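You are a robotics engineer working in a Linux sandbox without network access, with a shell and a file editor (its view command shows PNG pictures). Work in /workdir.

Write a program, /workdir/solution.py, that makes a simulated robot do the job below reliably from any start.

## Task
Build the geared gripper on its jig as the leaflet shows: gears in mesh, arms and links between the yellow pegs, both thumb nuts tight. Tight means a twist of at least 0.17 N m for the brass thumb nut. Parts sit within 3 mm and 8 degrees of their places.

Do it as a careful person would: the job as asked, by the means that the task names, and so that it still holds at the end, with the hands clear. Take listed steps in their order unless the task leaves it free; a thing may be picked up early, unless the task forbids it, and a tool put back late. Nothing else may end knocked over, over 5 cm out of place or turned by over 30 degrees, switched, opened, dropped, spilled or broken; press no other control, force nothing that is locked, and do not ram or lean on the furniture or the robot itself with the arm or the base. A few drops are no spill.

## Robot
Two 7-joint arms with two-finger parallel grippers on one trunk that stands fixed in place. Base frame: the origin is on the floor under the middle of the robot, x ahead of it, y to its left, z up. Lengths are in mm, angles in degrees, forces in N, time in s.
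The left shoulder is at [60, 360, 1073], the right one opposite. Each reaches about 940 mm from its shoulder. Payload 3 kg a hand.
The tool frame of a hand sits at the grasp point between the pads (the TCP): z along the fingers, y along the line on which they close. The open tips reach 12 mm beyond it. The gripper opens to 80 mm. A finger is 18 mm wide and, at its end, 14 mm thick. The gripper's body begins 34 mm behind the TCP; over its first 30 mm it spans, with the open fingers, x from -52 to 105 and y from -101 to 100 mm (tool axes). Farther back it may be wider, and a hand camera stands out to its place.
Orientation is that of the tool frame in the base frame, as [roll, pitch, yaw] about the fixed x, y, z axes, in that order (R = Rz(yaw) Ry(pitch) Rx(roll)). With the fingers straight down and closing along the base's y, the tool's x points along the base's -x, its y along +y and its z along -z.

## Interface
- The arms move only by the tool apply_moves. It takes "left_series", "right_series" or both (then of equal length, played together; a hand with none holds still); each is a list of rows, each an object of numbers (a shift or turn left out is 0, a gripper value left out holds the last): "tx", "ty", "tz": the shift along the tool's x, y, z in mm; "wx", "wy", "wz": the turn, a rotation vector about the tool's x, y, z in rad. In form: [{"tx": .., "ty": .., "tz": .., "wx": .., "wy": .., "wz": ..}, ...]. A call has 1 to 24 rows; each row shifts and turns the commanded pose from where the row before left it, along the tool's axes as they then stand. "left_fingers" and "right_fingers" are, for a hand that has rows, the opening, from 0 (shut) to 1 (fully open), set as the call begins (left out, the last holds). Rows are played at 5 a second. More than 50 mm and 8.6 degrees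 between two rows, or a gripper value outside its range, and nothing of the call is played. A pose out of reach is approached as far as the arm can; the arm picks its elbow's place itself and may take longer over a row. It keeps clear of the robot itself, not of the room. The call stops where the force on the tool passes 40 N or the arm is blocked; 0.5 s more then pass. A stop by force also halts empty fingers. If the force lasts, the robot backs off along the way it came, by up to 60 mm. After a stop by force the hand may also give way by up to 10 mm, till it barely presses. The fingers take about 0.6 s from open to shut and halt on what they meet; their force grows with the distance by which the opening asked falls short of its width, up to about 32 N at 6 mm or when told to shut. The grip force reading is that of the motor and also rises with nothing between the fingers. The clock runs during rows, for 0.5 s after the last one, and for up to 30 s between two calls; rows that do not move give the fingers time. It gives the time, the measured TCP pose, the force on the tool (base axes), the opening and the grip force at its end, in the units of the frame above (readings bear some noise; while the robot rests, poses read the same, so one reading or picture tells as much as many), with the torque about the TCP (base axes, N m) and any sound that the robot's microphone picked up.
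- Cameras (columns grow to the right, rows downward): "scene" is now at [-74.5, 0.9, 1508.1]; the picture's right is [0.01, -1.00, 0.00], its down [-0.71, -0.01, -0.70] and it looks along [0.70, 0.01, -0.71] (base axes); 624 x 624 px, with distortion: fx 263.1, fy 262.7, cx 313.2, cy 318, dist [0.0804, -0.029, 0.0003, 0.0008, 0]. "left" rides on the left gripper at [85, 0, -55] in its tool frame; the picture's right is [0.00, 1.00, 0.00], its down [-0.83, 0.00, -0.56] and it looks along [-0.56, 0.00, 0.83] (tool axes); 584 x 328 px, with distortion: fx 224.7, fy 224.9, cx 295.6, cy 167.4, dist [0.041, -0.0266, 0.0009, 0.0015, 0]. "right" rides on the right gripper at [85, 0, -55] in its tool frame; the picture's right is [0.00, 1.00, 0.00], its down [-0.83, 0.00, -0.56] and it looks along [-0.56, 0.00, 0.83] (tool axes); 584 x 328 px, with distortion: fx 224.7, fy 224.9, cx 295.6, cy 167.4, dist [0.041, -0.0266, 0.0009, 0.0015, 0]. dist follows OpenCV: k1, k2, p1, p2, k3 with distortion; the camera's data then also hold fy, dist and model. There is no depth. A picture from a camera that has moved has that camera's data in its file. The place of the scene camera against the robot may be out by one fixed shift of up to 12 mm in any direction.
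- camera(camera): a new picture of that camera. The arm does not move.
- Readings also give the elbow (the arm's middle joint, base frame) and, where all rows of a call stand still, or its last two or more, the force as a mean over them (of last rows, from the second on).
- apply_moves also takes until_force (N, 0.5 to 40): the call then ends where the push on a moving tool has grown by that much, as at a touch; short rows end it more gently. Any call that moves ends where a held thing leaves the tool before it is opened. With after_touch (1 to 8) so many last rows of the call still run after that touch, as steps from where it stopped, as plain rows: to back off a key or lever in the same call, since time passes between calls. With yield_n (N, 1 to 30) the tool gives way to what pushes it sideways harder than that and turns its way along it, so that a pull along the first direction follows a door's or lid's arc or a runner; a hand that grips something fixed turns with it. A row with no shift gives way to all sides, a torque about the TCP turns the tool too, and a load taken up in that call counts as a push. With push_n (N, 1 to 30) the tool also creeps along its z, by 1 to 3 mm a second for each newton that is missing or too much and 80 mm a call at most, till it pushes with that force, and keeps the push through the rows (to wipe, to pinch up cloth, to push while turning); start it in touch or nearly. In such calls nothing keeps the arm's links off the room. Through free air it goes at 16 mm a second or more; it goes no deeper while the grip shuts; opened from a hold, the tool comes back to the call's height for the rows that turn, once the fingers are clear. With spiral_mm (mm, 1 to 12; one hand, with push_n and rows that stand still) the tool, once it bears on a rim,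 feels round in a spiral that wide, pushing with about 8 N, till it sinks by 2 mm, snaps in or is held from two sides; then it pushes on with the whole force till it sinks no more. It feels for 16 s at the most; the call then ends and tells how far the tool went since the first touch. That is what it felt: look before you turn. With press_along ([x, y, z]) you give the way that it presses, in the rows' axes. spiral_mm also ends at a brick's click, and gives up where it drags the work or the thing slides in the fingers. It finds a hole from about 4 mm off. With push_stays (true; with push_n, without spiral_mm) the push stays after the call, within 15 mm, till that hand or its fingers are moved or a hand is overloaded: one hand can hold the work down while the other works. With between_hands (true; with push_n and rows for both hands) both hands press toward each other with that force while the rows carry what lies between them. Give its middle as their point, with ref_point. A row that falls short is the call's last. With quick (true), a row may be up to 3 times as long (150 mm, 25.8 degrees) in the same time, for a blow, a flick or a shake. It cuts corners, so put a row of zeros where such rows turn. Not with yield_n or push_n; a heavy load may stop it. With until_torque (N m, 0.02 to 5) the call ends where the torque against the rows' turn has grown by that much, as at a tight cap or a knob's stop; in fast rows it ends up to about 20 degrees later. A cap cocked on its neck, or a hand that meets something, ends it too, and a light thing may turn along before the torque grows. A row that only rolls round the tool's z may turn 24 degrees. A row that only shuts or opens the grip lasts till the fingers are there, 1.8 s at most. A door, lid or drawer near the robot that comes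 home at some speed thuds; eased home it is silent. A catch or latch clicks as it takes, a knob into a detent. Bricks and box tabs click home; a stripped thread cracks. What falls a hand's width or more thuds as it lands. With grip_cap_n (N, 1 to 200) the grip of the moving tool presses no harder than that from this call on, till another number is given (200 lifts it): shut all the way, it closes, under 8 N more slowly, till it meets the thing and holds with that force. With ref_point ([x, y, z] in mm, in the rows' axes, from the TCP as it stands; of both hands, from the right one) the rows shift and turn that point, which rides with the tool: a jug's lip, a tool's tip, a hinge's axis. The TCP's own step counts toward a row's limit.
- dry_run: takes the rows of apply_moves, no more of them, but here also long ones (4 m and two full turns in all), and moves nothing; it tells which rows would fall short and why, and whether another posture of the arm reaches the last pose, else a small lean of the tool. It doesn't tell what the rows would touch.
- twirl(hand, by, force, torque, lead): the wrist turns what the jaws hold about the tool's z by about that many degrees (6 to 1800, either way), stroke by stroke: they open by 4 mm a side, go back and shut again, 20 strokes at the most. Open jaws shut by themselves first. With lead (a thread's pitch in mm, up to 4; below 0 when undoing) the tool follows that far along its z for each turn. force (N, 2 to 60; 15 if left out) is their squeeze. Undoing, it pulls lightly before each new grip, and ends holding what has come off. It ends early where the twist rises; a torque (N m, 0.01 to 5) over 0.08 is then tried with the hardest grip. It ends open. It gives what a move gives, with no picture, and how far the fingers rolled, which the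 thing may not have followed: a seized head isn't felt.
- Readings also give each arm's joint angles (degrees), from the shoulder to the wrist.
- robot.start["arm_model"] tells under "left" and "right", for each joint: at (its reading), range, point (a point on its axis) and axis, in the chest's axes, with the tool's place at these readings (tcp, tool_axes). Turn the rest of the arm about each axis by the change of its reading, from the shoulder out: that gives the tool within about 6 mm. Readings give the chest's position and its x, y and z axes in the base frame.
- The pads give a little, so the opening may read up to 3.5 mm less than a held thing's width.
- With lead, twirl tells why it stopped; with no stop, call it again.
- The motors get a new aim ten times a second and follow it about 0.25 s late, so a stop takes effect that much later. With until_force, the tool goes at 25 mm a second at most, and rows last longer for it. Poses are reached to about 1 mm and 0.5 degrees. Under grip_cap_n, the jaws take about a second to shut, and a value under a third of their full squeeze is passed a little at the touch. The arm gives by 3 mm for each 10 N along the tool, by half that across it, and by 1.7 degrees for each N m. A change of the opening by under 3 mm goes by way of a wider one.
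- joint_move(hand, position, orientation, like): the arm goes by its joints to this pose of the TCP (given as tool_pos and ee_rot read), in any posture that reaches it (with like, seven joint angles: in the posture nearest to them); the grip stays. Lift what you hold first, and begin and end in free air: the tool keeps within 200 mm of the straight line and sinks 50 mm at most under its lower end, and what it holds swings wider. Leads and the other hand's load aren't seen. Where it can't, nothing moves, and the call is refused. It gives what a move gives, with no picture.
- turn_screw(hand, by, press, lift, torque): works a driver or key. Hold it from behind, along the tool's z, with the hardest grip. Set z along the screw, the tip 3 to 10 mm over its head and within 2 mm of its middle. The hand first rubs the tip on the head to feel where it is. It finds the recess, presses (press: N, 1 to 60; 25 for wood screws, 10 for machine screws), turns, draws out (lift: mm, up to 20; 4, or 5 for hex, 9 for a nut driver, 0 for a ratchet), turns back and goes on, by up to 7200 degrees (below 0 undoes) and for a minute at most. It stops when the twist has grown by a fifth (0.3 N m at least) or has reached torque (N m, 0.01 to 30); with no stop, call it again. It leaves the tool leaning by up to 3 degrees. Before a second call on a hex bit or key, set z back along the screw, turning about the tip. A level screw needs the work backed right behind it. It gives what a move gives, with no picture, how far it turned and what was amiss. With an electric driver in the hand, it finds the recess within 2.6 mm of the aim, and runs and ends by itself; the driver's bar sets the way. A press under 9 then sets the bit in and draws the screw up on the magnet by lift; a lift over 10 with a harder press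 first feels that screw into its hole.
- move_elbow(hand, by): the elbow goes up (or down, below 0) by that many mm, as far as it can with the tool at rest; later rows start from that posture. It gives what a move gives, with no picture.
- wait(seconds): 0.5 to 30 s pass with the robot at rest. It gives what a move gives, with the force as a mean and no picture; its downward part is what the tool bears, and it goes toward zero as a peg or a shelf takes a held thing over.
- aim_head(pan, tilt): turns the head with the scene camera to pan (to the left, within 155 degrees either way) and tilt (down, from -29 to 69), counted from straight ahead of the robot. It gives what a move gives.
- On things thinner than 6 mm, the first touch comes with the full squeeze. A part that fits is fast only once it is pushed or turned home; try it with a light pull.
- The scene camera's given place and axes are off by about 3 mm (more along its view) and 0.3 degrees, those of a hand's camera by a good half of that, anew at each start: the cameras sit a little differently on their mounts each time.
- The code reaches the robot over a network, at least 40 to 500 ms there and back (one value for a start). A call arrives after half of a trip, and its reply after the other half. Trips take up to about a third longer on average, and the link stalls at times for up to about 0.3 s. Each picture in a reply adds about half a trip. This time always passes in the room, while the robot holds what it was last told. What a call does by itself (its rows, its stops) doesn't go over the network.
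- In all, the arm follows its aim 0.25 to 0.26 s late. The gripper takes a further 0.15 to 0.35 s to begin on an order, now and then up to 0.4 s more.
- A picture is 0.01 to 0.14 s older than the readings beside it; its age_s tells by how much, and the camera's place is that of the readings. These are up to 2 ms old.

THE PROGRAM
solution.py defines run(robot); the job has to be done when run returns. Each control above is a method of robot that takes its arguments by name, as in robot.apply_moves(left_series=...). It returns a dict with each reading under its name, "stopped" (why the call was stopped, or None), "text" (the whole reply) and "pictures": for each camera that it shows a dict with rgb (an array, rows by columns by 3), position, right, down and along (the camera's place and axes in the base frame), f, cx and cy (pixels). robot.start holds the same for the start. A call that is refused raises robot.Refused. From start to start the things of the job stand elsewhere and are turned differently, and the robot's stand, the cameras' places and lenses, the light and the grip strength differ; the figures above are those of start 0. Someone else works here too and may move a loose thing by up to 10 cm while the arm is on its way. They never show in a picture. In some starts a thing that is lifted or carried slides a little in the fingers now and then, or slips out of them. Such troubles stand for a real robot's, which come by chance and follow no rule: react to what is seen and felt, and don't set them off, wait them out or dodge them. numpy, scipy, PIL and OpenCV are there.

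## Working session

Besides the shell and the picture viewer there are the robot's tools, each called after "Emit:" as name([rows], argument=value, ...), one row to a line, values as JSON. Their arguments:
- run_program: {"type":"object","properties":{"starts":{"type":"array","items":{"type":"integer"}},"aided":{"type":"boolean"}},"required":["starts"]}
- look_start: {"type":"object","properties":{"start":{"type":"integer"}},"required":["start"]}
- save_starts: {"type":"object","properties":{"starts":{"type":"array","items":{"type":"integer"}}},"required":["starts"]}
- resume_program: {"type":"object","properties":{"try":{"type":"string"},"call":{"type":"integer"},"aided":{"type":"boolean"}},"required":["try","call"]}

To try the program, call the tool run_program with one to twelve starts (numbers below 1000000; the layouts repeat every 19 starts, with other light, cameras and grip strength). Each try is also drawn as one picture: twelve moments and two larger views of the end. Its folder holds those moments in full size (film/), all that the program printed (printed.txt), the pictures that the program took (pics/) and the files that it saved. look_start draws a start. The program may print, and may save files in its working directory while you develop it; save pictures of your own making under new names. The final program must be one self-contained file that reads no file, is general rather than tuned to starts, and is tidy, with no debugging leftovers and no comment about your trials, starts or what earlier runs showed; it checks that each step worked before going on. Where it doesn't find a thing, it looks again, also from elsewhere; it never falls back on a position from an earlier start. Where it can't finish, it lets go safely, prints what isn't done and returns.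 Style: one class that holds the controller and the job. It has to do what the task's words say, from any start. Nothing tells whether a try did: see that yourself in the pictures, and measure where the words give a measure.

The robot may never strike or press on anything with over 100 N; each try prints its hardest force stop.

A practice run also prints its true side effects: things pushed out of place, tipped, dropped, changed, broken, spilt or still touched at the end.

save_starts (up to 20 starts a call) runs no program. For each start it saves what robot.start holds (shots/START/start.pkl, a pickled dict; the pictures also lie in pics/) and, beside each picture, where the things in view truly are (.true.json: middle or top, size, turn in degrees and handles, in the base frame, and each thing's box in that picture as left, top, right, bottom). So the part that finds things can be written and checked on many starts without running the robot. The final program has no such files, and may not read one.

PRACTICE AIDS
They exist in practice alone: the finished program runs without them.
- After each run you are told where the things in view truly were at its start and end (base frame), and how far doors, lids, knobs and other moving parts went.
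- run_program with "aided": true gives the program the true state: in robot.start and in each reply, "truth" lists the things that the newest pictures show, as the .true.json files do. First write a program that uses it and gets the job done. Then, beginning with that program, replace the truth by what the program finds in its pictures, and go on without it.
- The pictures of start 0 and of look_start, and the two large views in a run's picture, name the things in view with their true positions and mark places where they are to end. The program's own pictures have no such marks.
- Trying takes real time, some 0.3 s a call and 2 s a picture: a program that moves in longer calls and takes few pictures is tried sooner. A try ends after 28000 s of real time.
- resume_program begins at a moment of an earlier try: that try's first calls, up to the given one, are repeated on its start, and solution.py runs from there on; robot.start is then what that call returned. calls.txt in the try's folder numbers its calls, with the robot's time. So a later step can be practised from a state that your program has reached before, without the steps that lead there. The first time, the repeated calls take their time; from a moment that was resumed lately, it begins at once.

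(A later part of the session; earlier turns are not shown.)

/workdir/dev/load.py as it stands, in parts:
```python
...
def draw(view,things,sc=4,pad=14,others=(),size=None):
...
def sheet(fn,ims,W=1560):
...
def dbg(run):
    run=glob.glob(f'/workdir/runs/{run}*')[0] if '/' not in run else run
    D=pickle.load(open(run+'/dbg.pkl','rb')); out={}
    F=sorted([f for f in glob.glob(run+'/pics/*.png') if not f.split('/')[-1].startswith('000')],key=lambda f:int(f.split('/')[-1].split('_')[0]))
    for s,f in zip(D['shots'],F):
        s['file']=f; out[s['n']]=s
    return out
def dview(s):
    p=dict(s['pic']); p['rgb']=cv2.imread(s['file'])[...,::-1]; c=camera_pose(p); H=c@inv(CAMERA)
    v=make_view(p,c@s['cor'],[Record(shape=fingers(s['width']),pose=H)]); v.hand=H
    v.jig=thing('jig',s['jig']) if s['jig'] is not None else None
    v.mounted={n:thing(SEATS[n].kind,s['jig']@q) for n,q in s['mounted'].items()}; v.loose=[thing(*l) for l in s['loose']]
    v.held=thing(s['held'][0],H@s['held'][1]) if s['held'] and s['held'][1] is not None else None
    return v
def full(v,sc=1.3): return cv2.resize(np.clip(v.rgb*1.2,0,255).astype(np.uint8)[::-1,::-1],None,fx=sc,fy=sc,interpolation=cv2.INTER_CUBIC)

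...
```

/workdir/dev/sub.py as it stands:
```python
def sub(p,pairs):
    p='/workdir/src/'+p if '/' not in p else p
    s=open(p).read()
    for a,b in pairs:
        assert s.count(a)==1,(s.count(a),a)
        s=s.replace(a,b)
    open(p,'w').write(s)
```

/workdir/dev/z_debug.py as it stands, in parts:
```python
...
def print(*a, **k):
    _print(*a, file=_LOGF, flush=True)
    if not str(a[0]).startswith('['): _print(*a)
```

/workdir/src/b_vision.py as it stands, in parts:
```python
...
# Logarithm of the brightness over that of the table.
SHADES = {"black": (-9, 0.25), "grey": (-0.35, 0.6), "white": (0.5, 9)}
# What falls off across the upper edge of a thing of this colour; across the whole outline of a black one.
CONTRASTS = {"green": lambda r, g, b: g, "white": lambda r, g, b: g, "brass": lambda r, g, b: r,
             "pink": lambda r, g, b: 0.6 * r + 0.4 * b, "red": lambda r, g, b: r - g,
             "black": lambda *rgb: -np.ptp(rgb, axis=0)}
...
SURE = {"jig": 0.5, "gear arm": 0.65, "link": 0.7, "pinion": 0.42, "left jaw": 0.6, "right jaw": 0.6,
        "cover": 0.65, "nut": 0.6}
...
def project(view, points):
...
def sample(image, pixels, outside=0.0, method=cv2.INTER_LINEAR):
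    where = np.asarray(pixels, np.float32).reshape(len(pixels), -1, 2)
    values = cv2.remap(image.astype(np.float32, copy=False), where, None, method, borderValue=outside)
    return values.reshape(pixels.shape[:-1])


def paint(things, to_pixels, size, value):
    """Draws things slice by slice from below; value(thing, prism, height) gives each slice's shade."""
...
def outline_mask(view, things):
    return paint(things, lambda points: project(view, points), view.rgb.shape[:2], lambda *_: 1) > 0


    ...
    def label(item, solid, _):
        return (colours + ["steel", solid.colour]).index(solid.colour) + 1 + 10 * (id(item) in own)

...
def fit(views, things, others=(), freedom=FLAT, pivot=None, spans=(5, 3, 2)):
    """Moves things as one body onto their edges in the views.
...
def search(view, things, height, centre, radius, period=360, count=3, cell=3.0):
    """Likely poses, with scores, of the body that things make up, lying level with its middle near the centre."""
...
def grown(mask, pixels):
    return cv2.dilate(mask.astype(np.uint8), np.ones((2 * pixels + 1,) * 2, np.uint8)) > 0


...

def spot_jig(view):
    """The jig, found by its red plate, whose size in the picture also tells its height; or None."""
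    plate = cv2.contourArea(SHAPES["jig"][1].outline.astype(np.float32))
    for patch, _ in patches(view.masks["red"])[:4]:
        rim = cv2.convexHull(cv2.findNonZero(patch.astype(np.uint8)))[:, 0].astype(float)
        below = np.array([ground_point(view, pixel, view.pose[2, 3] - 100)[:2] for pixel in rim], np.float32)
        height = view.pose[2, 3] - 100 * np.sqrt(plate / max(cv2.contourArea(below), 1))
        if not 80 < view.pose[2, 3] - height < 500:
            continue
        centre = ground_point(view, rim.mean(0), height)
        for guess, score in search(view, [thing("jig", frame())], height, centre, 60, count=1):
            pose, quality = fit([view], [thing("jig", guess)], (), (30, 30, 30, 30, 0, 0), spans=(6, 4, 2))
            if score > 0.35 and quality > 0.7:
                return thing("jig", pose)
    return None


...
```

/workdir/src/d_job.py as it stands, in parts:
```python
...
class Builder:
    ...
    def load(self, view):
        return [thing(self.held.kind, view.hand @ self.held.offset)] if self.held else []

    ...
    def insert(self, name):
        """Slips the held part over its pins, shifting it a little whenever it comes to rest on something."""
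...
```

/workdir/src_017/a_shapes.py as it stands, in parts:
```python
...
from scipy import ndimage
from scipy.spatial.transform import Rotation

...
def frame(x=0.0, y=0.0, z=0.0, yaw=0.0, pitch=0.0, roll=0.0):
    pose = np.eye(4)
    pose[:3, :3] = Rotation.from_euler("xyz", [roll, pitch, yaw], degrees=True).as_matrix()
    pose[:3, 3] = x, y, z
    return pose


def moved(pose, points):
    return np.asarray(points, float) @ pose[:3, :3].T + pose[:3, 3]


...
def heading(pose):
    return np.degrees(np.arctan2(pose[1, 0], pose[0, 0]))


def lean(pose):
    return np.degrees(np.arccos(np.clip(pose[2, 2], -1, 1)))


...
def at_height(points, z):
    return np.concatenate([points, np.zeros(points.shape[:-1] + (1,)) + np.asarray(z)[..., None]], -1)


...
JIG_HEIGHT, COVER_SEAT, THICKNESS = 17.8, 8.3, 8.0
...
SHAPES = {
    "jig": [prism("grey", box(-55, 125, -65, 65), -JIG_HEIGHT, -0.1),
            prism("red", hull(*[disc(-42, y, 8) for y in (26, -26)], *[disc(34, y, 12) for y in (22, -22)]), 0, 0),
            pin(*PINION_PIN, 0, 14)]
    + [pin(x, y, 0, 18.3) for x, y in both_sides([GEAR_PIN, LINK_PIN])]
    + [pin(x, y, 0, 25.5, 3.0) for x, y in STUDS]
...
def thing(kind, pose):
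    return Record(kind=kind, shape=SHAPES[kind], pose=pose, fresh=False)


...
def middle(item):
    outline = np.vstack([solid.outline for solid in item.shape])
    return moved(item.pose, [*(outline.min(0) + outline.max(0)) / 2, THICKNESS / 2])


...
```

Emit:
run_program(starts=[0,3,6,10,15,17], aided=true)

```text
start 0: the program ran to its end; ended at 577 s after 320 calls; force stops 0; side effects: none; picture: runs/021_start0/film.png
truly, at the start (base frame, mm): gear arm middle [641.0, 86.0, 750.0], turned 166.0 degrees; straight link middle [609.0, -183.0, 750.0], turned -20.0 degrees; left jaw middle [750.0, -207.0, 751.0], turned -81.0 degrees; gear arm middle [631.0, 201.0, 750.0], turned -16.0 degrees; straight link middle [609.0, -244.0, 750.0], turned -12.0 degrees; right jaw middle [712.0, -296.0, 751.0], turned 105.0 degrees; drive pinion middle [617.0, -294.0, 753.0], turned 19.0 degrees; cover plate middle [771.0, 66.0, 744.0], turned -88.0 degrees; brass thumb nut middle [752.0, 198.0, 747.0], turned -175.0 degrees; brass thumb nut middle [789.0, 147.0, 747.0], turned 169.0 degrees; gripper jig middle [717.0, -60.0, 762.0], turned -90.0 degrees; ink pad middle [650.0, -500.0, 808.0], turned -90.0 degrees; blue lead middle [653.0, 345.0, 743.0]; gripper leaflet middle [888.0, -60.0, 889.0], turned -90.0 degrees; blue plug middle [742.0, 319.0, 746.0], turned -90.0 degrees; blue plug middle [742.0, 371.0, 746.0], turned -90.0 degrees
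truly, at the end (base frame, mm): gear arm middle [694.0, -31.0, 768.0], turned 38.0 degrees; straight link middle [734.0, -37.0, 768.0], turned 39.0 degrees; left jaw middle [755.0, -25.0, 777.0], turned -90.0 degrees; gear arm middle [693.0, -89.0, 768.0], turned -38.0 degrees; straight link middle [734.0, -83.0, 768.0], turned -38.0 degrees; right jaw middle [756.0, -94.0, 777.0], turned -91.0 degrees; drive pinion middle [648.0, -80.0, 771.0], turned 136.0 degrees; cover plate middle [762.0, 65.0, 744.0], turned -95.0 degrees; brass thumb nut middle [695.0, -11.0, 767.0], turned -176.0 degrees; brass thumb nut middle [639.0, -7.0, 765.0], turned -24.0 degrees; gripper jig middle [717.0, -60.0, 762.0], turned -90.0 degrees; gripper leaflet middle [888.0, -60.0, 889.0], turned -90.0 degrees; ink pad middle [650.0, -500.0, 808.0], turned -90.0 degrees; test card middle [630.0, -670.0, 800.0], turned -85.0 degrees; blue plug middle [742.0, 319.0, 746.0], turned -90.0 degrees; blue lead middle [653.0, 345.0, 743.0]

start 3: the program ran to its end; ended at 628 s after 369 calls; force stops 0; side effects: none; picture: runs/021_start3/film.png
truly, at the start (base frame, mm): gear arm middle [644.0, 65.0, 750.0], turned -1.0 degrees; straight link middle [655.0, -167.0, 750.0], turned 22.0 degrees; left jaw middle [753.0, -177.0, 751.0], turned -83.0 degrees; gear arm middle [633.0, 138.0, 750.0], turned -162.0 degrees; straight link middle [619.0, -264.0, 750.0], turned -16.0 degrees; right jaw middle [727.0, -281.0, 751.0], turned -107.0 degrees; drive pinion middle [713.0, -346.0, 753.0], turned 84.0 degrees; cover plate middle [630.0, 251.0, 744.0], turned 162.0 degrees; brass thumb nut middle [736.0, 128.0, 747.0], turned 140.0 degrees; brass thumb nut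 middle [727.0, 72.0, 747.0], turned 159.0 degrees; blue lead middle [653.0, 345.0, 743.0]; ink pad middle [650.0, -500.0, 808.0], turned -90.0 degrees; blue plug middle [742.0, 319.0, 746.0], turned -90.0 degrees; blue plug middle [742.0, 371.0, 746.0], turned -90.0 degrees; rubber stamp middle [810.0, -490.0, 839.0], turned -90.0 degrees; gripper jig middle [717.0, -60.0, 762.0], turned -90.0 degrees
truly, at the end (base frame, mm): gear arm middle [693.0, -89.0, 768.0], turned -38.0 degrees; straight link middle [726.0, -84.0, 780.0], turned -4.0 degrees; left jaw middle [754.0, -105.0, 775.0], turned -81.0 degrees; gear arm middle [694.0, -32.0, 768.0], turned 37.0 degrees; straight link middle [727.0, -44.0, 778.0], turned -102.0 degrees; right jaw middle [751.0, -83.0, 774.0], turned -109.0 degrees; drive pinion middle [649.0, -80.0, 771.0], turned -180.0 degrees; cover plate middle [676.0, -26.0, 782.0], turned 152.0 degrees; brass thumb nut middle [655.0, -26.0, 768.0], turned 127.0 degrees; gripper jig middle [717.0, -60.0, 762.0], turned -90.0 degrees; gripper leaflet middle [884.0, -48.0, 889.0], turned -90.0 degrees; red lead middle [654.0, 475.0, 743.0]; blue lead middle [653.0, 345.0, 743.0]; blue plug middle [742.0, 319.0, 746.0], turned -90.0 degrees; red plug middle [740.0, 449.0, 746.0], turned -90.0 degrees; red plug middle [740.0, 501.0, 746.0], turned -90.0 degrees
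the jig is not where it was
the jig is not where it was

start 6: the program ran to its end; ended at 477 s after 286 calls; force stops 0; side effects: none; picture: runs/021_start6/film.png
truly, at the start (base frame, mm): gear arm middle [573.0, 119.0, 750.0], turned -12.0 degrees; straight link middle [599.0, -137.0, 750.0], turned 0.0 degrees; left jaw middle [715.0, -129.0, 751.0], turned -96.0 degrees; gear arm middle [560.0, 229.0, 750.0], turned 83.0 degrees; straight link middle [619.0, -232.0, 750.0], turned 14.0 degrees; right jaw middle [719.0, -235.0, 751.0], turned 57.0 degrees; drive pinion middle [553.0, -199.0, 753.0], turned 29.0 degrees; cover plate middle [713.0, 141.0, 744.0], turned -78.0 degrees; brass thumb nut middle [695.0, 234.0, 747.0], turned 90.0 degrees; brass thumb nut middle [765.0, 245.0, 747.0], turned 152.0 degrees; blue lead middle [603.0, 395.0, 743.0]; blue plug middle [692.0, 369.0, 746.0], turned -90.0 degrees; ink pad middle [600.0, -450.0, 808.0], turned -90.0 degrees; blue plug middle [692.0, 421.0, 746.0], turned -90.0 degrees; rubber stamp middle [760.0, -440.0, 839.0], turned -90.0 degrees; gripper jig middle [667.0, -10.0, 762.0], turned -90.0 degrees
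truly, at the end (base frame, mm): gear arm middle [643.0, 19.0, 768.0], turned 38.0 degrees; straight link middle [599.0, -137.0, 750.0], turned 0.0 degrees; left jaw middle [711.0, -44.0, 785.0], turned -96.0 degrees; gear arm middle [644.0, -39.0, 768.0], turned -36.0 degrees; straight link middle [619.0, -232.0, 750.0], turned 14.0 degrees; right jaw middle [721.0, -27.0, 775.0], turned 58.0 degrees; drive pinion middle [598.0, -31.0, 771.0], turned 38.0 degrees; cover plate middle [626.0, -17.0, 788.0], turned -85.0 degrees; brass thumb nut middle [600.0, 3.0, 799.0], turned 102.0 degrees; brass thumb nut middle [595.0, -43.0, 799.0], turned 156.0 degrees; gripper jig middle [667.0, -10.0, 762.0], turned -90.0 degrees; gripper leaflet middle [824.0, -89.0, 889.0], turned -85.0 degrees; red lead middle [604.0, 525.0, 743.0]; blue lead middle [603.0, 395.0, 743.0]; red plug middle [690.0, 499.0, 746.0], turned -90.0 degrees; blue plug middle [692.0, 421.0, 746.0], turned -90.0 degrees
the jig is not where it was
the jig is not where it was
the jig is not where it was
the jig is not where it was

start 10: the program ran to its end; ended at 448 s after 291 calls; force stops 0; side effects: none; picture: runs/021_start10/film.png
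truly, at the start (base frame, mm): gear arm middle [644.0, 81.0, 750.0], turned -27.0 degrees; straight link middle [696.0, -180.0, 750.0], turned 0.0 degrees; left jaw middle [584.0, -97.0, 751.0], turned -170.0 degrees; gear arm middle [638.0, 194.0, 750.0], turned -10.0 degrees; straight link middle [626.0, -230.0, 750.0], turned 174.0 degrees; right jaw middle [737.0, -283.0, 751.0], turned -130.0 degrees; drive pinion middle [645.0, -308.0, 753.0], turned -59.0 degrees; cover plate middle [768.0, 63.0, 744.0], turned -81.0 degrees; brass thumb nut middle [752.0, 159.0, 747.0], turned -178.0 degrees; brass thumb nut middle [714.0, 230.0, 747.0], turned 147.0 degrees; ink pad middle [650.0, -500.0, 808.0], turned -90.0 degrees; blue lead middle [653.0, 345.0, 743.0]; rubber stamp middle [810.0, -490.0, 839.0], turned -90.0 degrees; gripper jig middle [717.0, -60.0, 762.0], turned -90.0 degrees; blue plug middle [742.0, 319.0, 746.0], turned -90.0 degrees; blue plug middle [742.0, 371.0, 746.0], turned -90.0 degrees
truly, at the end (base frame, mm): gear arm middle [693.0, -32.0, 768.0], turned 38.0 degrees; straight link middle [734.0, -83.0, 768.0], turned -36.0 degrees; left jaw middle [755.0, -26.0, 777.0], turned -88.0 degrees; gear arm middle [693.0, -89.0, 768.0], turned -37.0 degrees; straight link middle [734.0, -38.0, 768.0], turned 37.0 degrees; right jaw middle [756.0, -93.0, 777.0], turned -89.0 degrees; drive pinion middle [648.0, -80.0, 771.0], turned 46.0 degrees; cover plate middle [719.0, 26.0, 754.0], turned -83.0 degrees; brass thumb nut middle [752.0, 159.0, 747.0], turned -178.0 degrees; brass thumb nut middle [714.0, 230.0, 747.0], turned 147.0 degrees; gripper jig middle [717.0, -60.0, 762.0], turned -90.0 degrees; gripper leaflet middle [888.0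, -60.0, 889.0], turned -90.0 degrees; red lead middle [654.0, 475.0, 743.0]; blue lead middle [653.0, 345.0, 743.0]; blue plug middle [742.0, 319.0, 746.0], turned -90.0 degrees; red plug middle [740.0, 449.0, 746.0], turned -90.0 degrees
Traceback (most recent call last):
  File "solution.py", line 1523, in run
    try: _run(_Spy(robot))
         ~~~~^^^^^^^^^^^^^
  File "solution.py", line 1570, in _run
    def _run(spy): scenario(Builder(spy))
                   ~~~~~~~~^^^^^^^^^^^^^^
  File "solution.py", line 1548, in scenario
    for n in names[:k]: b.place(n)
                        ~~~~~~~^^^
  File "solution.py", line 1410, in place
    self.mount(name)
    ~~~~~~~~~~^^^^^^
  File "solution.py", line 1295, in mount
    target = self.insert(name)
  File "solution.py", line 1280, in insert
    target, offset = self.bring_over(name), self.held.offset
                     ~~~~~~~~~~~~~~~^^^^^^
  File "solution.py", line 1471, in new
    try: r = old(self, *a, **k)
             ~~~^^^^^^^^^^^^^^^
  File "solution.py", line 1267, in bring_over
    self.travel(hover)
    ~~~~~~~~~~~^^^^^^^
  File "solution.py", line 1471, in new
    try: r = old(self, *a, **k)
             ~~~^^^^^^^^^^^^^^^
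  File "solution.py", line 898, in travel
    self.go(target, rest=2, **options)
    ~~~~~~~^^^^^^^^^^^^^^^^^^^^^^^^^^^
  File "solution.py", line 878, in go
    if not self.follow(way(self.hand, self.aim, target, 25 if self.held else 45), rest, **options):
           ~~~~~~~~~~~^^^^^^^^^^^^^^^^^^^^^^^^^^^^^^^^^^^^^^^^^^^^^^^^^^^^^^^^^^^^^^^^^^^^^^^^^^^^
  File "solution.py", line 867, in follow
    ended = self.play([row(start, end) for start, end in zip(poses, poses[1:])] + [{}] * rest, **options)
  File "solution.py", line 860, in play
    raise RuntimeError(f"the {kind} slipped out of the fingers")
RuntimeError: the cover slipped out of the fingers

start 15: the program ran to its end; ended at 396 s after 267 calls; force stops 0; side effects: none; picture: runs/021_start15/film.png
truly, at the start (base frame, mm): gear arm middle [578.0, 117.0, 750.0], turned -127.0 degrees; straight link middle [596.0, -134.0, 750.0], turned 1.0 degrees; left jaw middle [692.0, -139.0, 751.0], turned -88.0 degrees; gear arm middle [573.0, 264.0, 750.0], turned -105.0 degrees; straight link middle [590.0, -190.0, 750.0], turned -1.0 degrees; right jaw middle [696.0, -243.0, 751.0], turned 48.0 degrees; drive pinion middle [533.0, -77.0, 753.0], turned 109.0 degrees; cover plate middle [712.0, 126.0, 744.0], turned -96.0 degrees; brass thumb nut middle [669.0, 227.0, 747.0], turned 170.0 degrees; brass thumb nut middle [662.0, 296.0, 747.0], turned -17.0 degrees; blue lead middle [603.0, 395.0, 743.0]; ink pad middle [600.0, -450.0, 808.0], turned -90.0 degrees; blue plug middle [692.0, 369.0, 746.0], turned -90.0 degrees; rubber stamp middle [760.0, -440.0, 839.0], turned -90.0 degrees; blue plug middle [692.0, 421.0, 746.0], turned -90.0 degrees; gripper jig middle [667.0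, -10.0, 762.0], turned -90.0 degrees
truly, at the end (base frame, mm): gear arm middle [643.0, 19.0, 768.0], turned 39.0 degrees; straight link middle [596.0, -134.0, 750.0], turned 1.0 degrees; left jaw middle [689.0, -94.0, 751.0], turned -81.0 degrees; gear arm middle [644.0, -39.0, 768.0], turned -37.0 degrees; straight link middle [590.0, -190.0, 750.0], turned -1.0 degrees; right jaw middle [696.0, -243.0, 751.0], turned 48.0 degrees; drive pinion middle [598.0, -31.0, 771.0], turned 136.0 degrees; cover plate middle [632.0, -9.0, 786.0], turned -97.0 degrees; brass thumb nut middle [635.0, 119.0, 747.0], turned 169.0 degrees; brass thumb nut middle [649.0, 26.0, 773.0], turned -16.0 degrees; gripper jig middle [667.0, -10.0, 762.0], turned -90.0 degrees; gripper leaflet middle [833.0, 8.0, 889.0], turned -90.0 degrees; ink pad middle [600.0, -450.0, 808.0], turned -90.0 degrees; test card middle [580.0, -620.0, 800.0], turned -85.0 degrees; blue plug middle [692.0, 369.0, 746.0], turned -90.0 degrees; blue lead middle [603.0, 395.0, 743.0]
the jig is not where it was
the jig is not where it was
the jig is not where it was

start 17: the program ran to its end; ended at 640 s after 338 calls; force stops 0; side effects: none; picture: runs/021_start17/film.png
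truly, at the start (base frame, mm): gear arm middle [590.0, 56.0, 750.0], turned -9.0 degrees; straight link middle [570.0, -185.0, 750.0], turned -18.0 degrees; left jaw middle [700.0, -220.0, 751.0], turned 50.0 degrees; gear arm middle [589.0, 147.0, 750.0], turned -43.0 degrees; straight link middle [564.0, -229.0, 750.0], turned -5.0 degrees; right jaw middle [573.0, -312.0, 751.0], turned 144.0 degrees; drive pinion middle [676.0, -298.0, 753.0], turned 100.0 degrees; cover plate middle [711.0, 74.0, 744.0], turned -87.0 degrees; brass thumb nut middle [688.0, 171.0, 747.0], turned -170.0 degrees; brass thumb nut middle [739.0, 194.0, 747.0], turned -38.0 degrees; ink pad middle [600.0, -500.0, 808.0], turned -90.0 degrees; gripper leaflet middle [838.0, -60.0, 889.0], turned -90.0 degrees; gripper jig middle [667.0, -60.0, 762.0], turned -90.0 degrees; blue plug middle [692.0, 319.0, 746.0], turned -90.0 degrees; rubber stamp middle [760.0, -490.0, 839.0], turned -90.0 degrees; blue lead middle [603.0, 345.0, 743.0]
truly, at the end (base frame, mm): gear arm middle [643.0, -89.0, 768.0], turned -39.0 degrees; straight link middle [684.0, -37.0, 768.0], turned 39.0 degrees; left jaw middle [705.0, -26.0, 777.0], turned -89.0 degrees; gear arm middle [643.0, -32.0, 768.0], turned 39.0 degrees; straight link middle [683.0, -83.0, 768.0], turned -38.0 degrees; right jaw middle [704.0, -94.0, 777.0], turned -90.0 degrees; drive pinion middle [598.0, -80.0, 771.0], turned -179.0 degrees; cover plate middle [631.0, -61.0, 770.0], turned -90.0 degrees; brass thumb nut middle [612.0, -15.0, 766.0], turned -169.0 degrees; brass thumb nut middle [612.0, -69.0, 787.0], turned 35.0 degrees; gripper jig middle [667.0, -60.0, 762.0], turned -90.0 degrees; gripper leaflet middle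 [838.0, -60.0, 889.0], turned -90.0 degrees; ink pad middle [600.0, -500.0, 808.0], turned -90.0 degrees; test card middle [580.0, -670.0, 800.0], turned -85.0 degrees; rubber stamp middle [760.0, -490.0, 839.0], turned -90.0 degrees; blue plug middle [692.0, 319.0, 746.0], turned -90.0 degrees
```

```bash
cd /workdir && for r in runs/021_*; do echo == $r $(grep -c verified $r/log.txt); grep -E "DROP|ERR|Trace|passed its limit" $r/log.txt | cut -c1-170; done
```

```text
== runs/021_start0 7
[ 478.1 #261] DROP nut 259 261 spot [705.0, 87.0, 795.0] jig [-12.0, 147.0] flat [([695.0, 61.0, 747.0], -175.0, 0)]
[ 515.1 #283] DROP nut 274 283 spot [699.0, 13.0, 796.0] jig [-18.0, 73.0] STRAY [([695.0, -11.0, 767.0], -176.0, 20)]
[ 534.3 #294] ERR cover RuntimeError('the cover slipped out of the fingers')
[ 576.0 #320] DROP nut 311 320 spot [693.0, 12.0, 795.0] jig [-24.0, 72.0] STRAY [([695.0, -11.0, 767.0], -176.0, 20)]
== runs/021_start10 7
== runs/021_start15 3
[ 240.9 #161] DROP nut 159 161 spot [641.0, 198.0, 793.0] jig [-27.0, 207.0] flat [([636.0, 161.0, 747.0], -16.0, 0)]
[ 271.4 #183] DROP nut 174 183 spot [647.0, 63.0, 794.0] jig [-20.0, 72.0] STRAY [([649.0, 26.0, 773.0], -16.0, 0)]
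[ 291.5 #198] ERR cover RuntimeError('the jig is not where it was')
[ 310.9 #208] ERR right jaw RuntimeError('the jig is not where it was')
[ 338.5 #227] ERR left jaw RuntimeError('the jig is not where it was')
[ 349.8 #234] ERR right link RuntimeError('the jig is not where it was')
[ 358.0 #240] ERR left link RuntimeError('the jig is not where it was')
[ 391.0 #263] ERR rear nut RuntimeError('the jig is not where it was')
== runs/021_start17 8
[ 597.4 #315] DROP nut 306 315 spot [626.0, 19.0, 794.0] jig [-41.0, 80.0] STRAY [([612.0, -15.0, 766.0], -169.0, 13)]
[ 639.0 #338] DROP nut 328 338 spot [615.0, -38.0, 817.0] jig [-52.0, 23.0] STRAY [([612.0, -15.0, 766.0], -169.0, 13)]
== runs/021_start3 3
[ 303.3 #174] DROP nut 165 174 spot [690.0, 15.0, 796.0] jig [-27.0, 75.0] STRAY [([676.0, -10.0, 766.0], 161.0, 14)]
[ 326.6 #189] DROP nut 187 189 spot [724.0, 59.0, 796.0] jig [7.0, 119.0] flat [([717.0, 31.0, 747.0], 141.0, 0)]
[ 350.2 #204] DROP cover 202 204 spot [644.0, 152.0, 800.0] jig [-73.0, 212.0] flat [([647.0, 119.0, 744.0], 162.0, 0)]
[ 398.2 #229] DROP right jaw 220 229 spot [749.0, -110.0, 792.0] jig [32.0, -50.0] STRAY [([752.0, -85.0, 777.0], -107.0, 0)]
[ 436.1 #251] DROP left jaw 242 251 spot [754.0, -132.0, 798.0] jig [36.0, -72.0] STRAY [([755.0, -105.0, 778.0], -80.0, 37)]
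[ 458.4 #266] DROP link 264 266 spot [712.0, -116.0, 799.0] jig [-5.0, -56.0] flat [([724.0, -164.0, 750.0], -9.0, 0)]
[ 494.2 #288] DROP link 279 288 spot [725.0, -118.0, 799.0] jig [8.0, -58.0] STRAY [([725.0, -84.0, 780.0], -8.0, 44)]
[ 529.0 #310] DROP nut 301 310 spot [689.0, 1.0, 795.0] jig [-28.0, 60.0] STRAY [([670.0, -10.0, 767.0], 158.0, 40)]
[ 560.6 #328] ERR cover RuntimeError('the jig is not where it was')
[ 598.1 #350] DROP link 348 350 spot [718.0, -107.0, 799.0] jig [1.0, -47.0] flat [([726.0, -84.0, 780.0], -5.0, 43)]
[ 621.8 #365] ERR left link RuntimeError('the jig is not where it was')
== runs/021_start6 3
[ 279.2 #166] DROP nut 157 166 spot [660.0, 151.0, 796.0] jig [-6.0, 162.0] flat [([659.0, 145.0, 749.0], 99.0, 11)]
[ 324.2 #191] DROP nut 181 191 spot [689.0, 138.0, 823.0] jig [23.0, 148.0] STRAY [([672.0, 107.0, 755.0], 147.0, 0)]
[ 346.6 #206] ERR cover RuntimeError('the jig is not where it was')
[ 394.6 #231] ERR right jaw RuntimeError('the jig is not where it was')
[ 424.4 #250] ERR left jaw RuntimeError('the jig is not where it was')
[ 435.2 #257] ERR right link RuntimeError('the jig is not where it was')
[ 443.5 #263] ERR left link RuntimeError('the jig is not where it was')
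[ 471.0 #282] ERR rear nut RuntimeError('the jig is not where it was')
```

```bash
cd /workdir/dev && python - <<'E'
from load import *
import os
for r in sorted(glob.glob('/workdir/runs/0[12]*')):
    if not os.path.exists(r+'/dbg.pkl'): continue
    D=pickle.load(open(r+'/dbg.pkl','rb')); last={}; out=[]
    for s in D['shots']:
        for t in s.get('truth') or []:
            if any(k in t['name'] for k in ('leaflet',)):
                k=t['name']; c=(t['centre'][0],t['centre'][1],t['yaw'])
                if k not in last or norm(np.subtract(c,last[k]))>3: out.append((s['n'],c)); last[k]=c
    print(r.split('/')[-1],out)
E
```

```text
010_start0 [(2, (888.0, -60.0, -90.0))]
011_start0 [(2, (888.0, -60.0, -90.0))]
012_start0 [(2, (888.0, -60.0, -90.0))]
013_start0 [(2, (888.0, -60.0, -90.0))]
013_start2 [(4, (838.0, 40.0, -90.0))]
015_start2 [(5, (838.0, 40.0, -90.0))]
015_start6 [(5, (838.0, -10.0, -90.0))]
015_start9 [(3, (838.0, 40.0, -90.0))]
017_start12 [(5, (838.0, -10.0, -90.0))]
017_start13 [(5, (891.0, -87.0, -91.0))]
017_start4 [(3, (938.0, 90.0, -90.0))]
017_start5 [(5, (843.0, -29.0, -90.0))]
017_start7 [(5, (888.0, -10.0, -90.0))]
017_start9 [(3, (838.0, 40.0, -90.0))]
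019_start5 [(9, (843.0, -29.0, -90.0))]
020_start5 [(9, (843.0, -29.0, -90.0))]
021_start0 [(3, (888.0, -60.0, -90.0))]
021_start10 [(5, (888.0, -60.0, -90.0))]
021_start15 [(5, (833.0, 8.0, -90.0))]
021_start17 [(3, (838.0, -60.0, -90.0))]
021_start3 [(5, (884.0, -48.0, -90.0))]
021_start6 [(5, (838.0, -10.0, -90.0)), (183, (824.0, -89.0, -85.0))]
```

```bash
cd /workdir/dev && python - <<'E'
from load import *
ims=[]
for run,a,b in (('021_start0',274,283),('021_start15',174,183),('021_start17',306,315),('021_start3',220,229),('021_start3',242,251),('021_start3',279,288),('021_start3',301,310),('021_start15',186,198)):
    D=dbg(run); ns=[n for n in D if a<=n<=b][-3:]
    for n in ns: ims.append(full(dview(D[n]),0.89))
sheet('/tmp/a.png',ims[:12]); sheet('/tmp/b.png',ims[12:])
E
```

```text
(no output)
```

View /tmp/a.png

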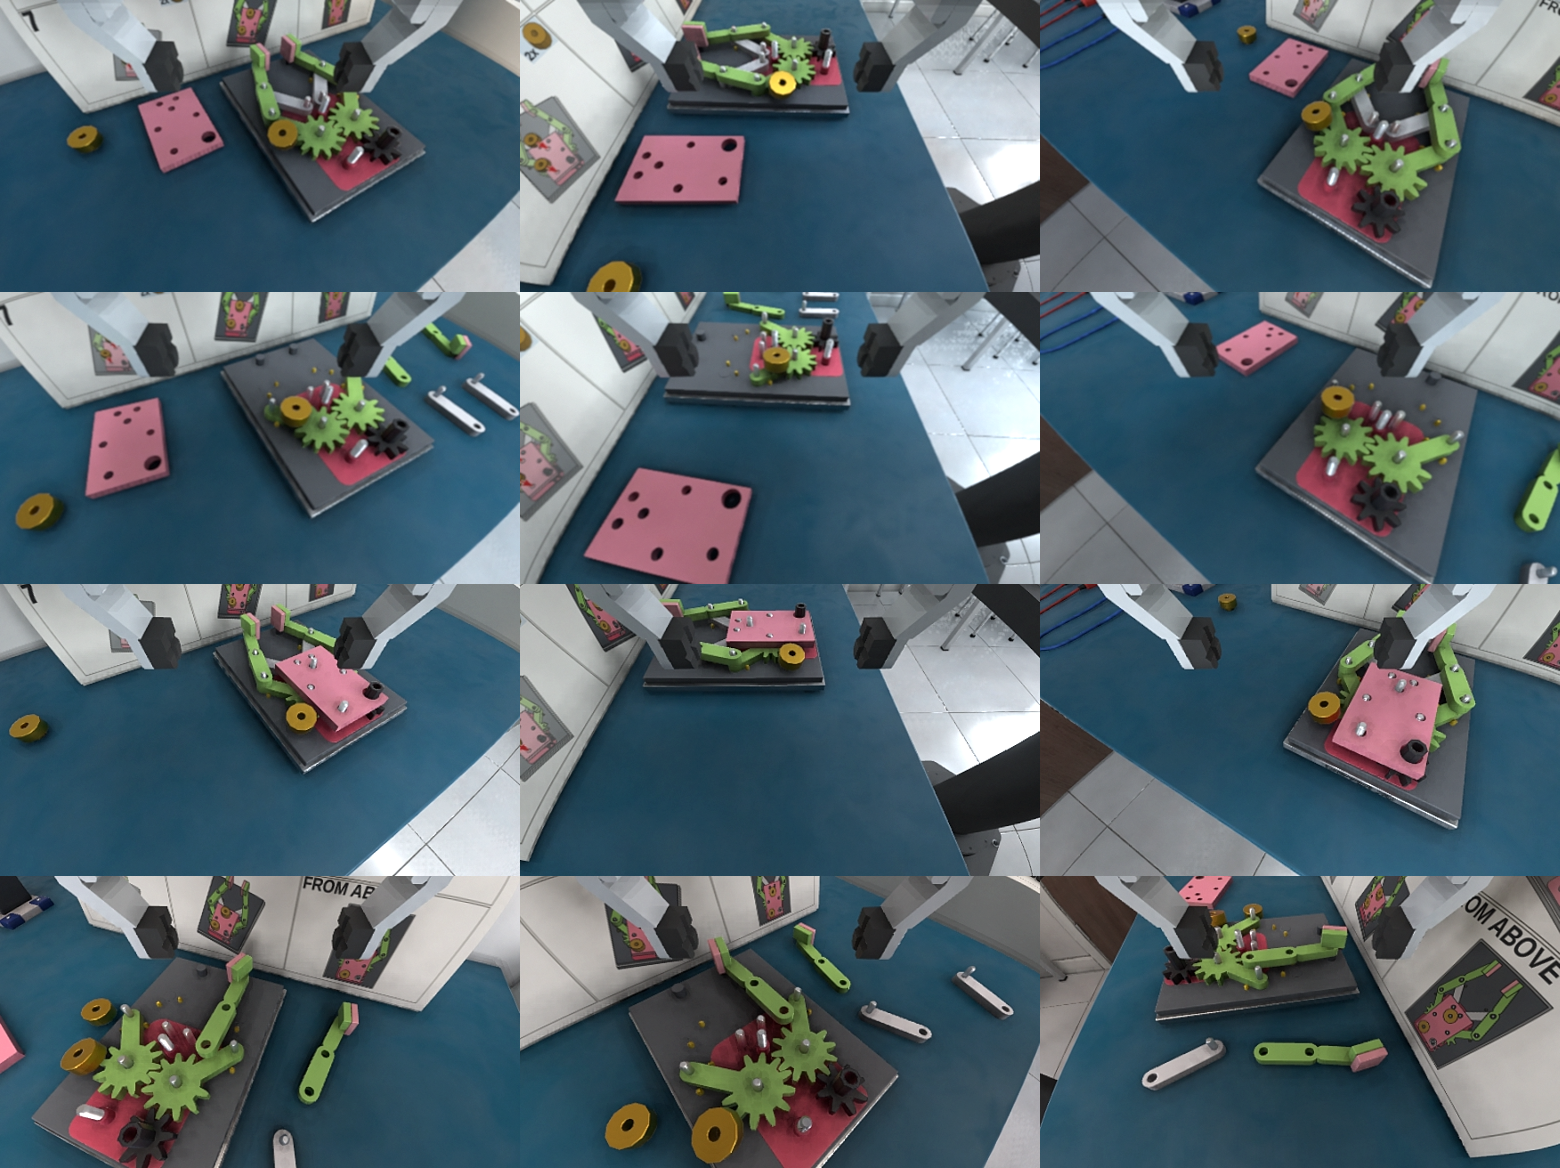

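View /tmp/b.png

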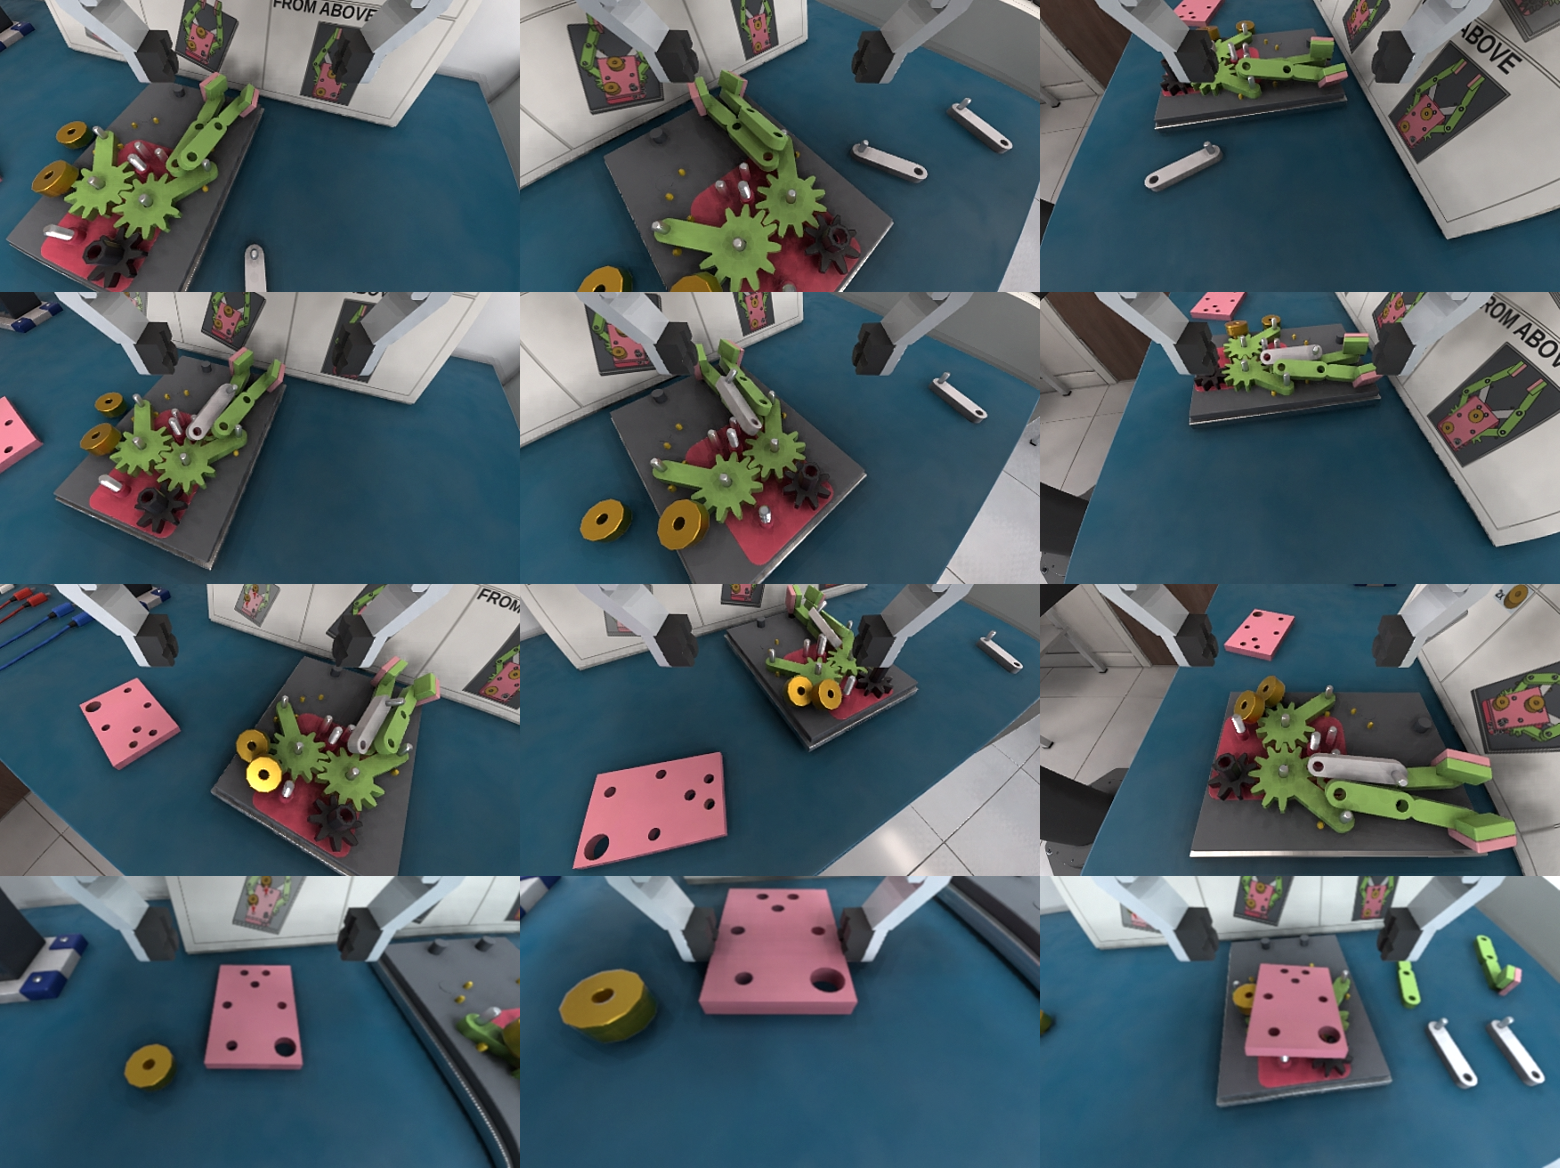

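```bash
cd /workdir && python - <<'E'
import sys; sys.path.insert(0,'dev')
from sub import sub
sub('b_vision.py',[
('''def spot_jig(view):''','''def stray_masks(view, kind, others):
    """Where a view leaves room for this part, and where it shows the part's colour on nothing that is known."""
    colours = {solid.colour for solid in SHAPES[kind]} & set(CONTRASTS)
    coloured = np.any([view.masks[{"black": "dark"}.get(colour, colour)] for colour in colours], 0)
    alike = colours | {"pink": {"red"}, "white": {"steel"}, "brass": {"yellow"}}.get(SHAPES[kind][0].colour, set())
    known = paint(others, lambda points: project(view, points), coloured.shape, lambda _, solid, __: solid.colour in alike)
    hidden = outline_mask(view, view.occluders)
    return coloured | hidden, coloured & ~grown(known > 0, 2) & ~grown(hidden, 4)


def surface(kind, count):
    """Points on the coloured faces of a part, counted from its middle."""
    points = []
    for solid in [solid for solid in SHAPES[kind] if solid.colour in CONTRASTS]:
        grid = product(*[np.arange(low, high, 3) for low, high in zip(solid.outline.min(0), solid.outline.max(0))])
        inside = [point for point in grid if cv2.pointPolygonTest(solid.outline.astype(np.float32), point, False) > 0]
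        points += [at_height(np.vstack([inside, solid.points]), z) for z in (solid.low, solid.high)]
    return np.random.default_rng(0).permutation(np.vstack(points))[:count] - middle(thing(kind, frame()))


def find_stray(views, kind, space, others):
    """A part that may lean, somewhere in a grid of points, or None."""
    allowed, fresh = zip(*[stray_masks(view, kind, others) for view in views])
    votes = sum(sample(mask, project(view, space.reshape(len(space), -1, 3))) for view, mask in zip(views, fresh))
    labels, count = ndimage.label((votes > len(views) - 0.5).reshape(space.shape[:3]))
    if not count:
        return None
    lump = space[labels == np.bincount(labels[labels > 0]).argmax()]
    random, points, home = np.random.default_rng(0), surface(kind, 200), frame(*-middle(thing(kind, frame())))
    gaps, wanted = [ndimage.distance_transform_edt(~mask).clip(0, 8) for mask in allowed], []
    for view, mask in zip(views, fresh):
        pixels = random.permutation(np.argwhere(mask)[:, ::-1])
        close = KDTree(project(view, lump)).query(pixels)[0] < 8
        wanted.append(pixels[close][:50].astype(np.float32))

    def mismatch(values):
        turns = Rotation.from_euler("xyz", values[:, :2:-1], degrees=True).as_matrix()
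        total = np.maximum(norm(values[:, 4:], axis=1) - 60, 0)
        for view, gap, pixels in zip(views, gaps, wanted):
            drawn = project(view, points @ turns.transpose(0, 2, 1) + values[:, None, :3]).astype(np.float32)
            squares = (np.sum(drawn ** 2, 2, keepdims=True) - 2 * drawn @ pixels.T).min(1) + np.sum(pixels ** 2, 1)
            total += sample(gap, drawn, 1).mean(1) + np.sqrt(squares.clip(0, 144)).mean(1)
        return total

    def scatter(values, count, spread):
        return values[:, None] + spread * random.normal(size=(len(values), count, 6)) * (5, 5, 4, 15, 15, 15)

    values = scatter(np.array([[*lump.mean(0), yaw, 0, 0] for yaw in range(0, 360, 10)]), 40, 1.5)
    for spread in np.geomspace(1, 0.1, 18):
        costs = mismatch(values.reshape(-1, 6)).reshape(values.shape[:2])
        best = values[np.arange(len(values)), costs.argmin(1)]
        values = np.concatenate([best[:, None], scatter(best, 15, spread)], 1)
    tries = [fit(views, [thing(kind, frame(*guess) @ home)], others, (5, 5, 5, 10, 10, 10), frame(*guess), (5, 3, 2, 2))
             for guess in best[np.argsort(costs.min(1))[:12]]]
    pose, quality = max(tries, key=lambda result: result[1])
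    find_stray.dbg = (np.sort(costs.min(1))[:12], tries, len(lump))
    return thing(kind, pose) if quality > 0.7 * SURE[kind] else None


def spot_jig(view):'''),
('SHADES = {"black": (-9, 0.25),','SHADES = {"black": (-9, 0.25), "dark": (-9, -0.45),'),
])
sub('a_shapes.py',[("from scipy.spatial.transform import Rotation","from scipy.spatial import KDTree\nfrom scipy.spatial.transform import Rotation")])
E
cat > dev/st.py <<'E'
from load import *
from multiprocessing import Pool
cv2.setNumThreads(1)
TN={'link': 'straight link', 'pinion': 'drive pinion', 'cover': 'cover plate', 'nut': 'brass thumb nut'}
def tmid(item):
    P=np.vstack([at_height(s.outline,z) for s in item.shape for z in (s.low,s.high)]); return moved(item.pose,(P.min(0)+P.max(0))/2)
def case(a):
    run,ns,kind,spot=a; D=dbg(run); V=[dview(D[n]) for n in ns]; v=V[-1]; others=[v.jig,*v.mounted.values(),*v.loose]
    tab=v.jig.pose[2,3]-JIG_HEIGHT
    space=np.stack(np.meshgrid(spot[0]+np.arange(-90,91,3.),spot[1]+np.arange(-90,91,3.),tab+np.arange(3,64,3.)),-1)
    t0=time.time(); r=find_stray(V,kind,space,others); dt=time.time()-t0
    T=[t for n in ns for t in D[n]['truth'] or [] if t['name']==TN.get(kind,kind)]
    if r is None: return f'{run} {ns} {kind} NONE {[round(q,2) for _,q in getattr(find_stray,"dbg",(0,[]))[1]]}',[]
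    t=min(T,key=lambda t:norm(np.array(t['centre'])-tmid(r)))
    c,tries,n=find_stray.dbg
    return f"{run} {ns[0]} {kind} {dt:.0f}s lump {n} mid {tmid(r).round(1)} h {heading(r.pose):.0f} lean {lean(r.pose):.0f} | {t['centre']} {t['yaw']} {t['tilt']} | c {c[0]:.1f} q "+' '.join(f'{q:.2f}/{lean(p):.0f}' for p,q in tries[:12:2]),[draw(x,[r],3,10,others) for x in V]
def last3(run,a,b): return [n for n in dbg(run) if a<=n<=b][-3:]
if __name__=='__main__':
    import re
    C=[]
    for r in sorted(glob.glob('/workdir/runs/%s_*'%sys.argv[1])):
        for l in open(r+'/log.txt'):
            m=re.search(r"DROP (.*?) (\d+) (\d+) spot \[(.*?)\].*STRAY",l)
            if m: C.append((r.split('/')[-1],last3(r.split('/')[-1],int(m[2]),int(m[3])),m[1],eval(m[4])))
    ims=[]
    for s,im in Pool(2).map(case,C): print(s); ims+=im
    sheet('/tmp/a.png',ims)
E
cd dev && python st.py 021
```

```text
021_start0 278 nut 12s lump 246 mid [694.5 -10.2 767.1] h 71 lean 17 | [695.0, -11.0, 767.0] -176.0 20 | c 3.8 q 0.95/18 0.95/18 0.96/18 0.95/18 0.97/17 0.96/17
021_start0 [315, 318, 320] nut NONE [np.float64(0.35), np.float64(0.27), np.float64(0.33), np.float64(0.36), np.float64(0.29), np.float64(0.36), np.float64(0.35), np.float64(0.28), np.float64(0.42), np.float64(0.35), np.float64(0.28), np.float64(0.28)]
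021_start15 178 nut 13s lump 271 mid [649.1  27.3 773.5] h -91 lean 0 | [649.0, 26.0, 773.0] -16.0 0 | c 3.9 q 0.75/1 0.75/0 0.75/0 0.75/0 0.74/0 0.76/1
021_start17 310 nut 8s lump 373 mid [611.2 -15.5 765.7] h 175 lean 12 | [612.0, -15.0, 766.0] -169.0 13 | c 3.5 q 0.99/12 1.00/12 1.00/12 1.00/12 1.00/12 1.00/12
021_start17 333 nut 6s lump 334 mid [611.3 -15.4 765.9] h -36 lean 13 | [612.0, -15.0, 766.0] -169.0 13 | c 4.0 q 0.99/13 0.99/12 0.98/13 0.99/12 0.99/12 0.99/12
021_start3 169 nut 4s lump 383 mid [675.9 -10.3 766.2] h 48 lean 12 | [676.0, -10.0, 766.0] 161.0 14 | c 3.6 q 0.96/13 0.98/12 0.97/13 0.97/13 0.97/12 0.97/13
021_start3 224 right jaw 6s lump 937 mid [751.7 -85.4 777.1] h -17 lean 0 | [752.0, -85.0, 777.0] -107.0 0 | c 6.6 q 0.91/0 0.21/27 0.21/26 0.91/0 0.91/0 0.91/0
021_start3 [246, 249, 251] left jaw NONE [np.float64(0.25), np.float64(0.23), np.float64(0.27), np.float64(0.27), np.float64(0.22), np.float64(0.27), np.float64(0.21), np.float64(0.15), np.float64(0.12), np.float64(0.16), np.float64(0.15), np.float64(0.17)]
021_start3 [283, 286, 288] link NONE [np.float64(0.12), np.float64(0.12), np.float64(0.12), np.float64(0.15), np.float64(0.15), np.float64(0.12), np.float64(0.11), np.float64(0.15), np.float64(0.16), np.float64(0.09), np.float64(0.17), np.float64(0.15)]
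021_start3 [305, 308, 310] nut NONE [np.float64(0.23), np.float64(0.24), np.float64(0.21), np.float64(0.23), np.float64(0.19), np.float64(0.19), np.float64(0.21), np.float64(0.16), np.float64(0.2), np.float64(0.23), np.float64(0.16), np.float64(0.23)]
021_start6 [186, 189, 191] nut NONE [np.float64(0.25), np.float64(0.23), np.float64(0.27), np.float64(0.27), np.float64(0.22), np.float64(0.27), np.float64(0.21), np.float64(0.15), np.float64(0.12), np.float64(0.16), np.float64(0.15), np.float64(0.17)]
```

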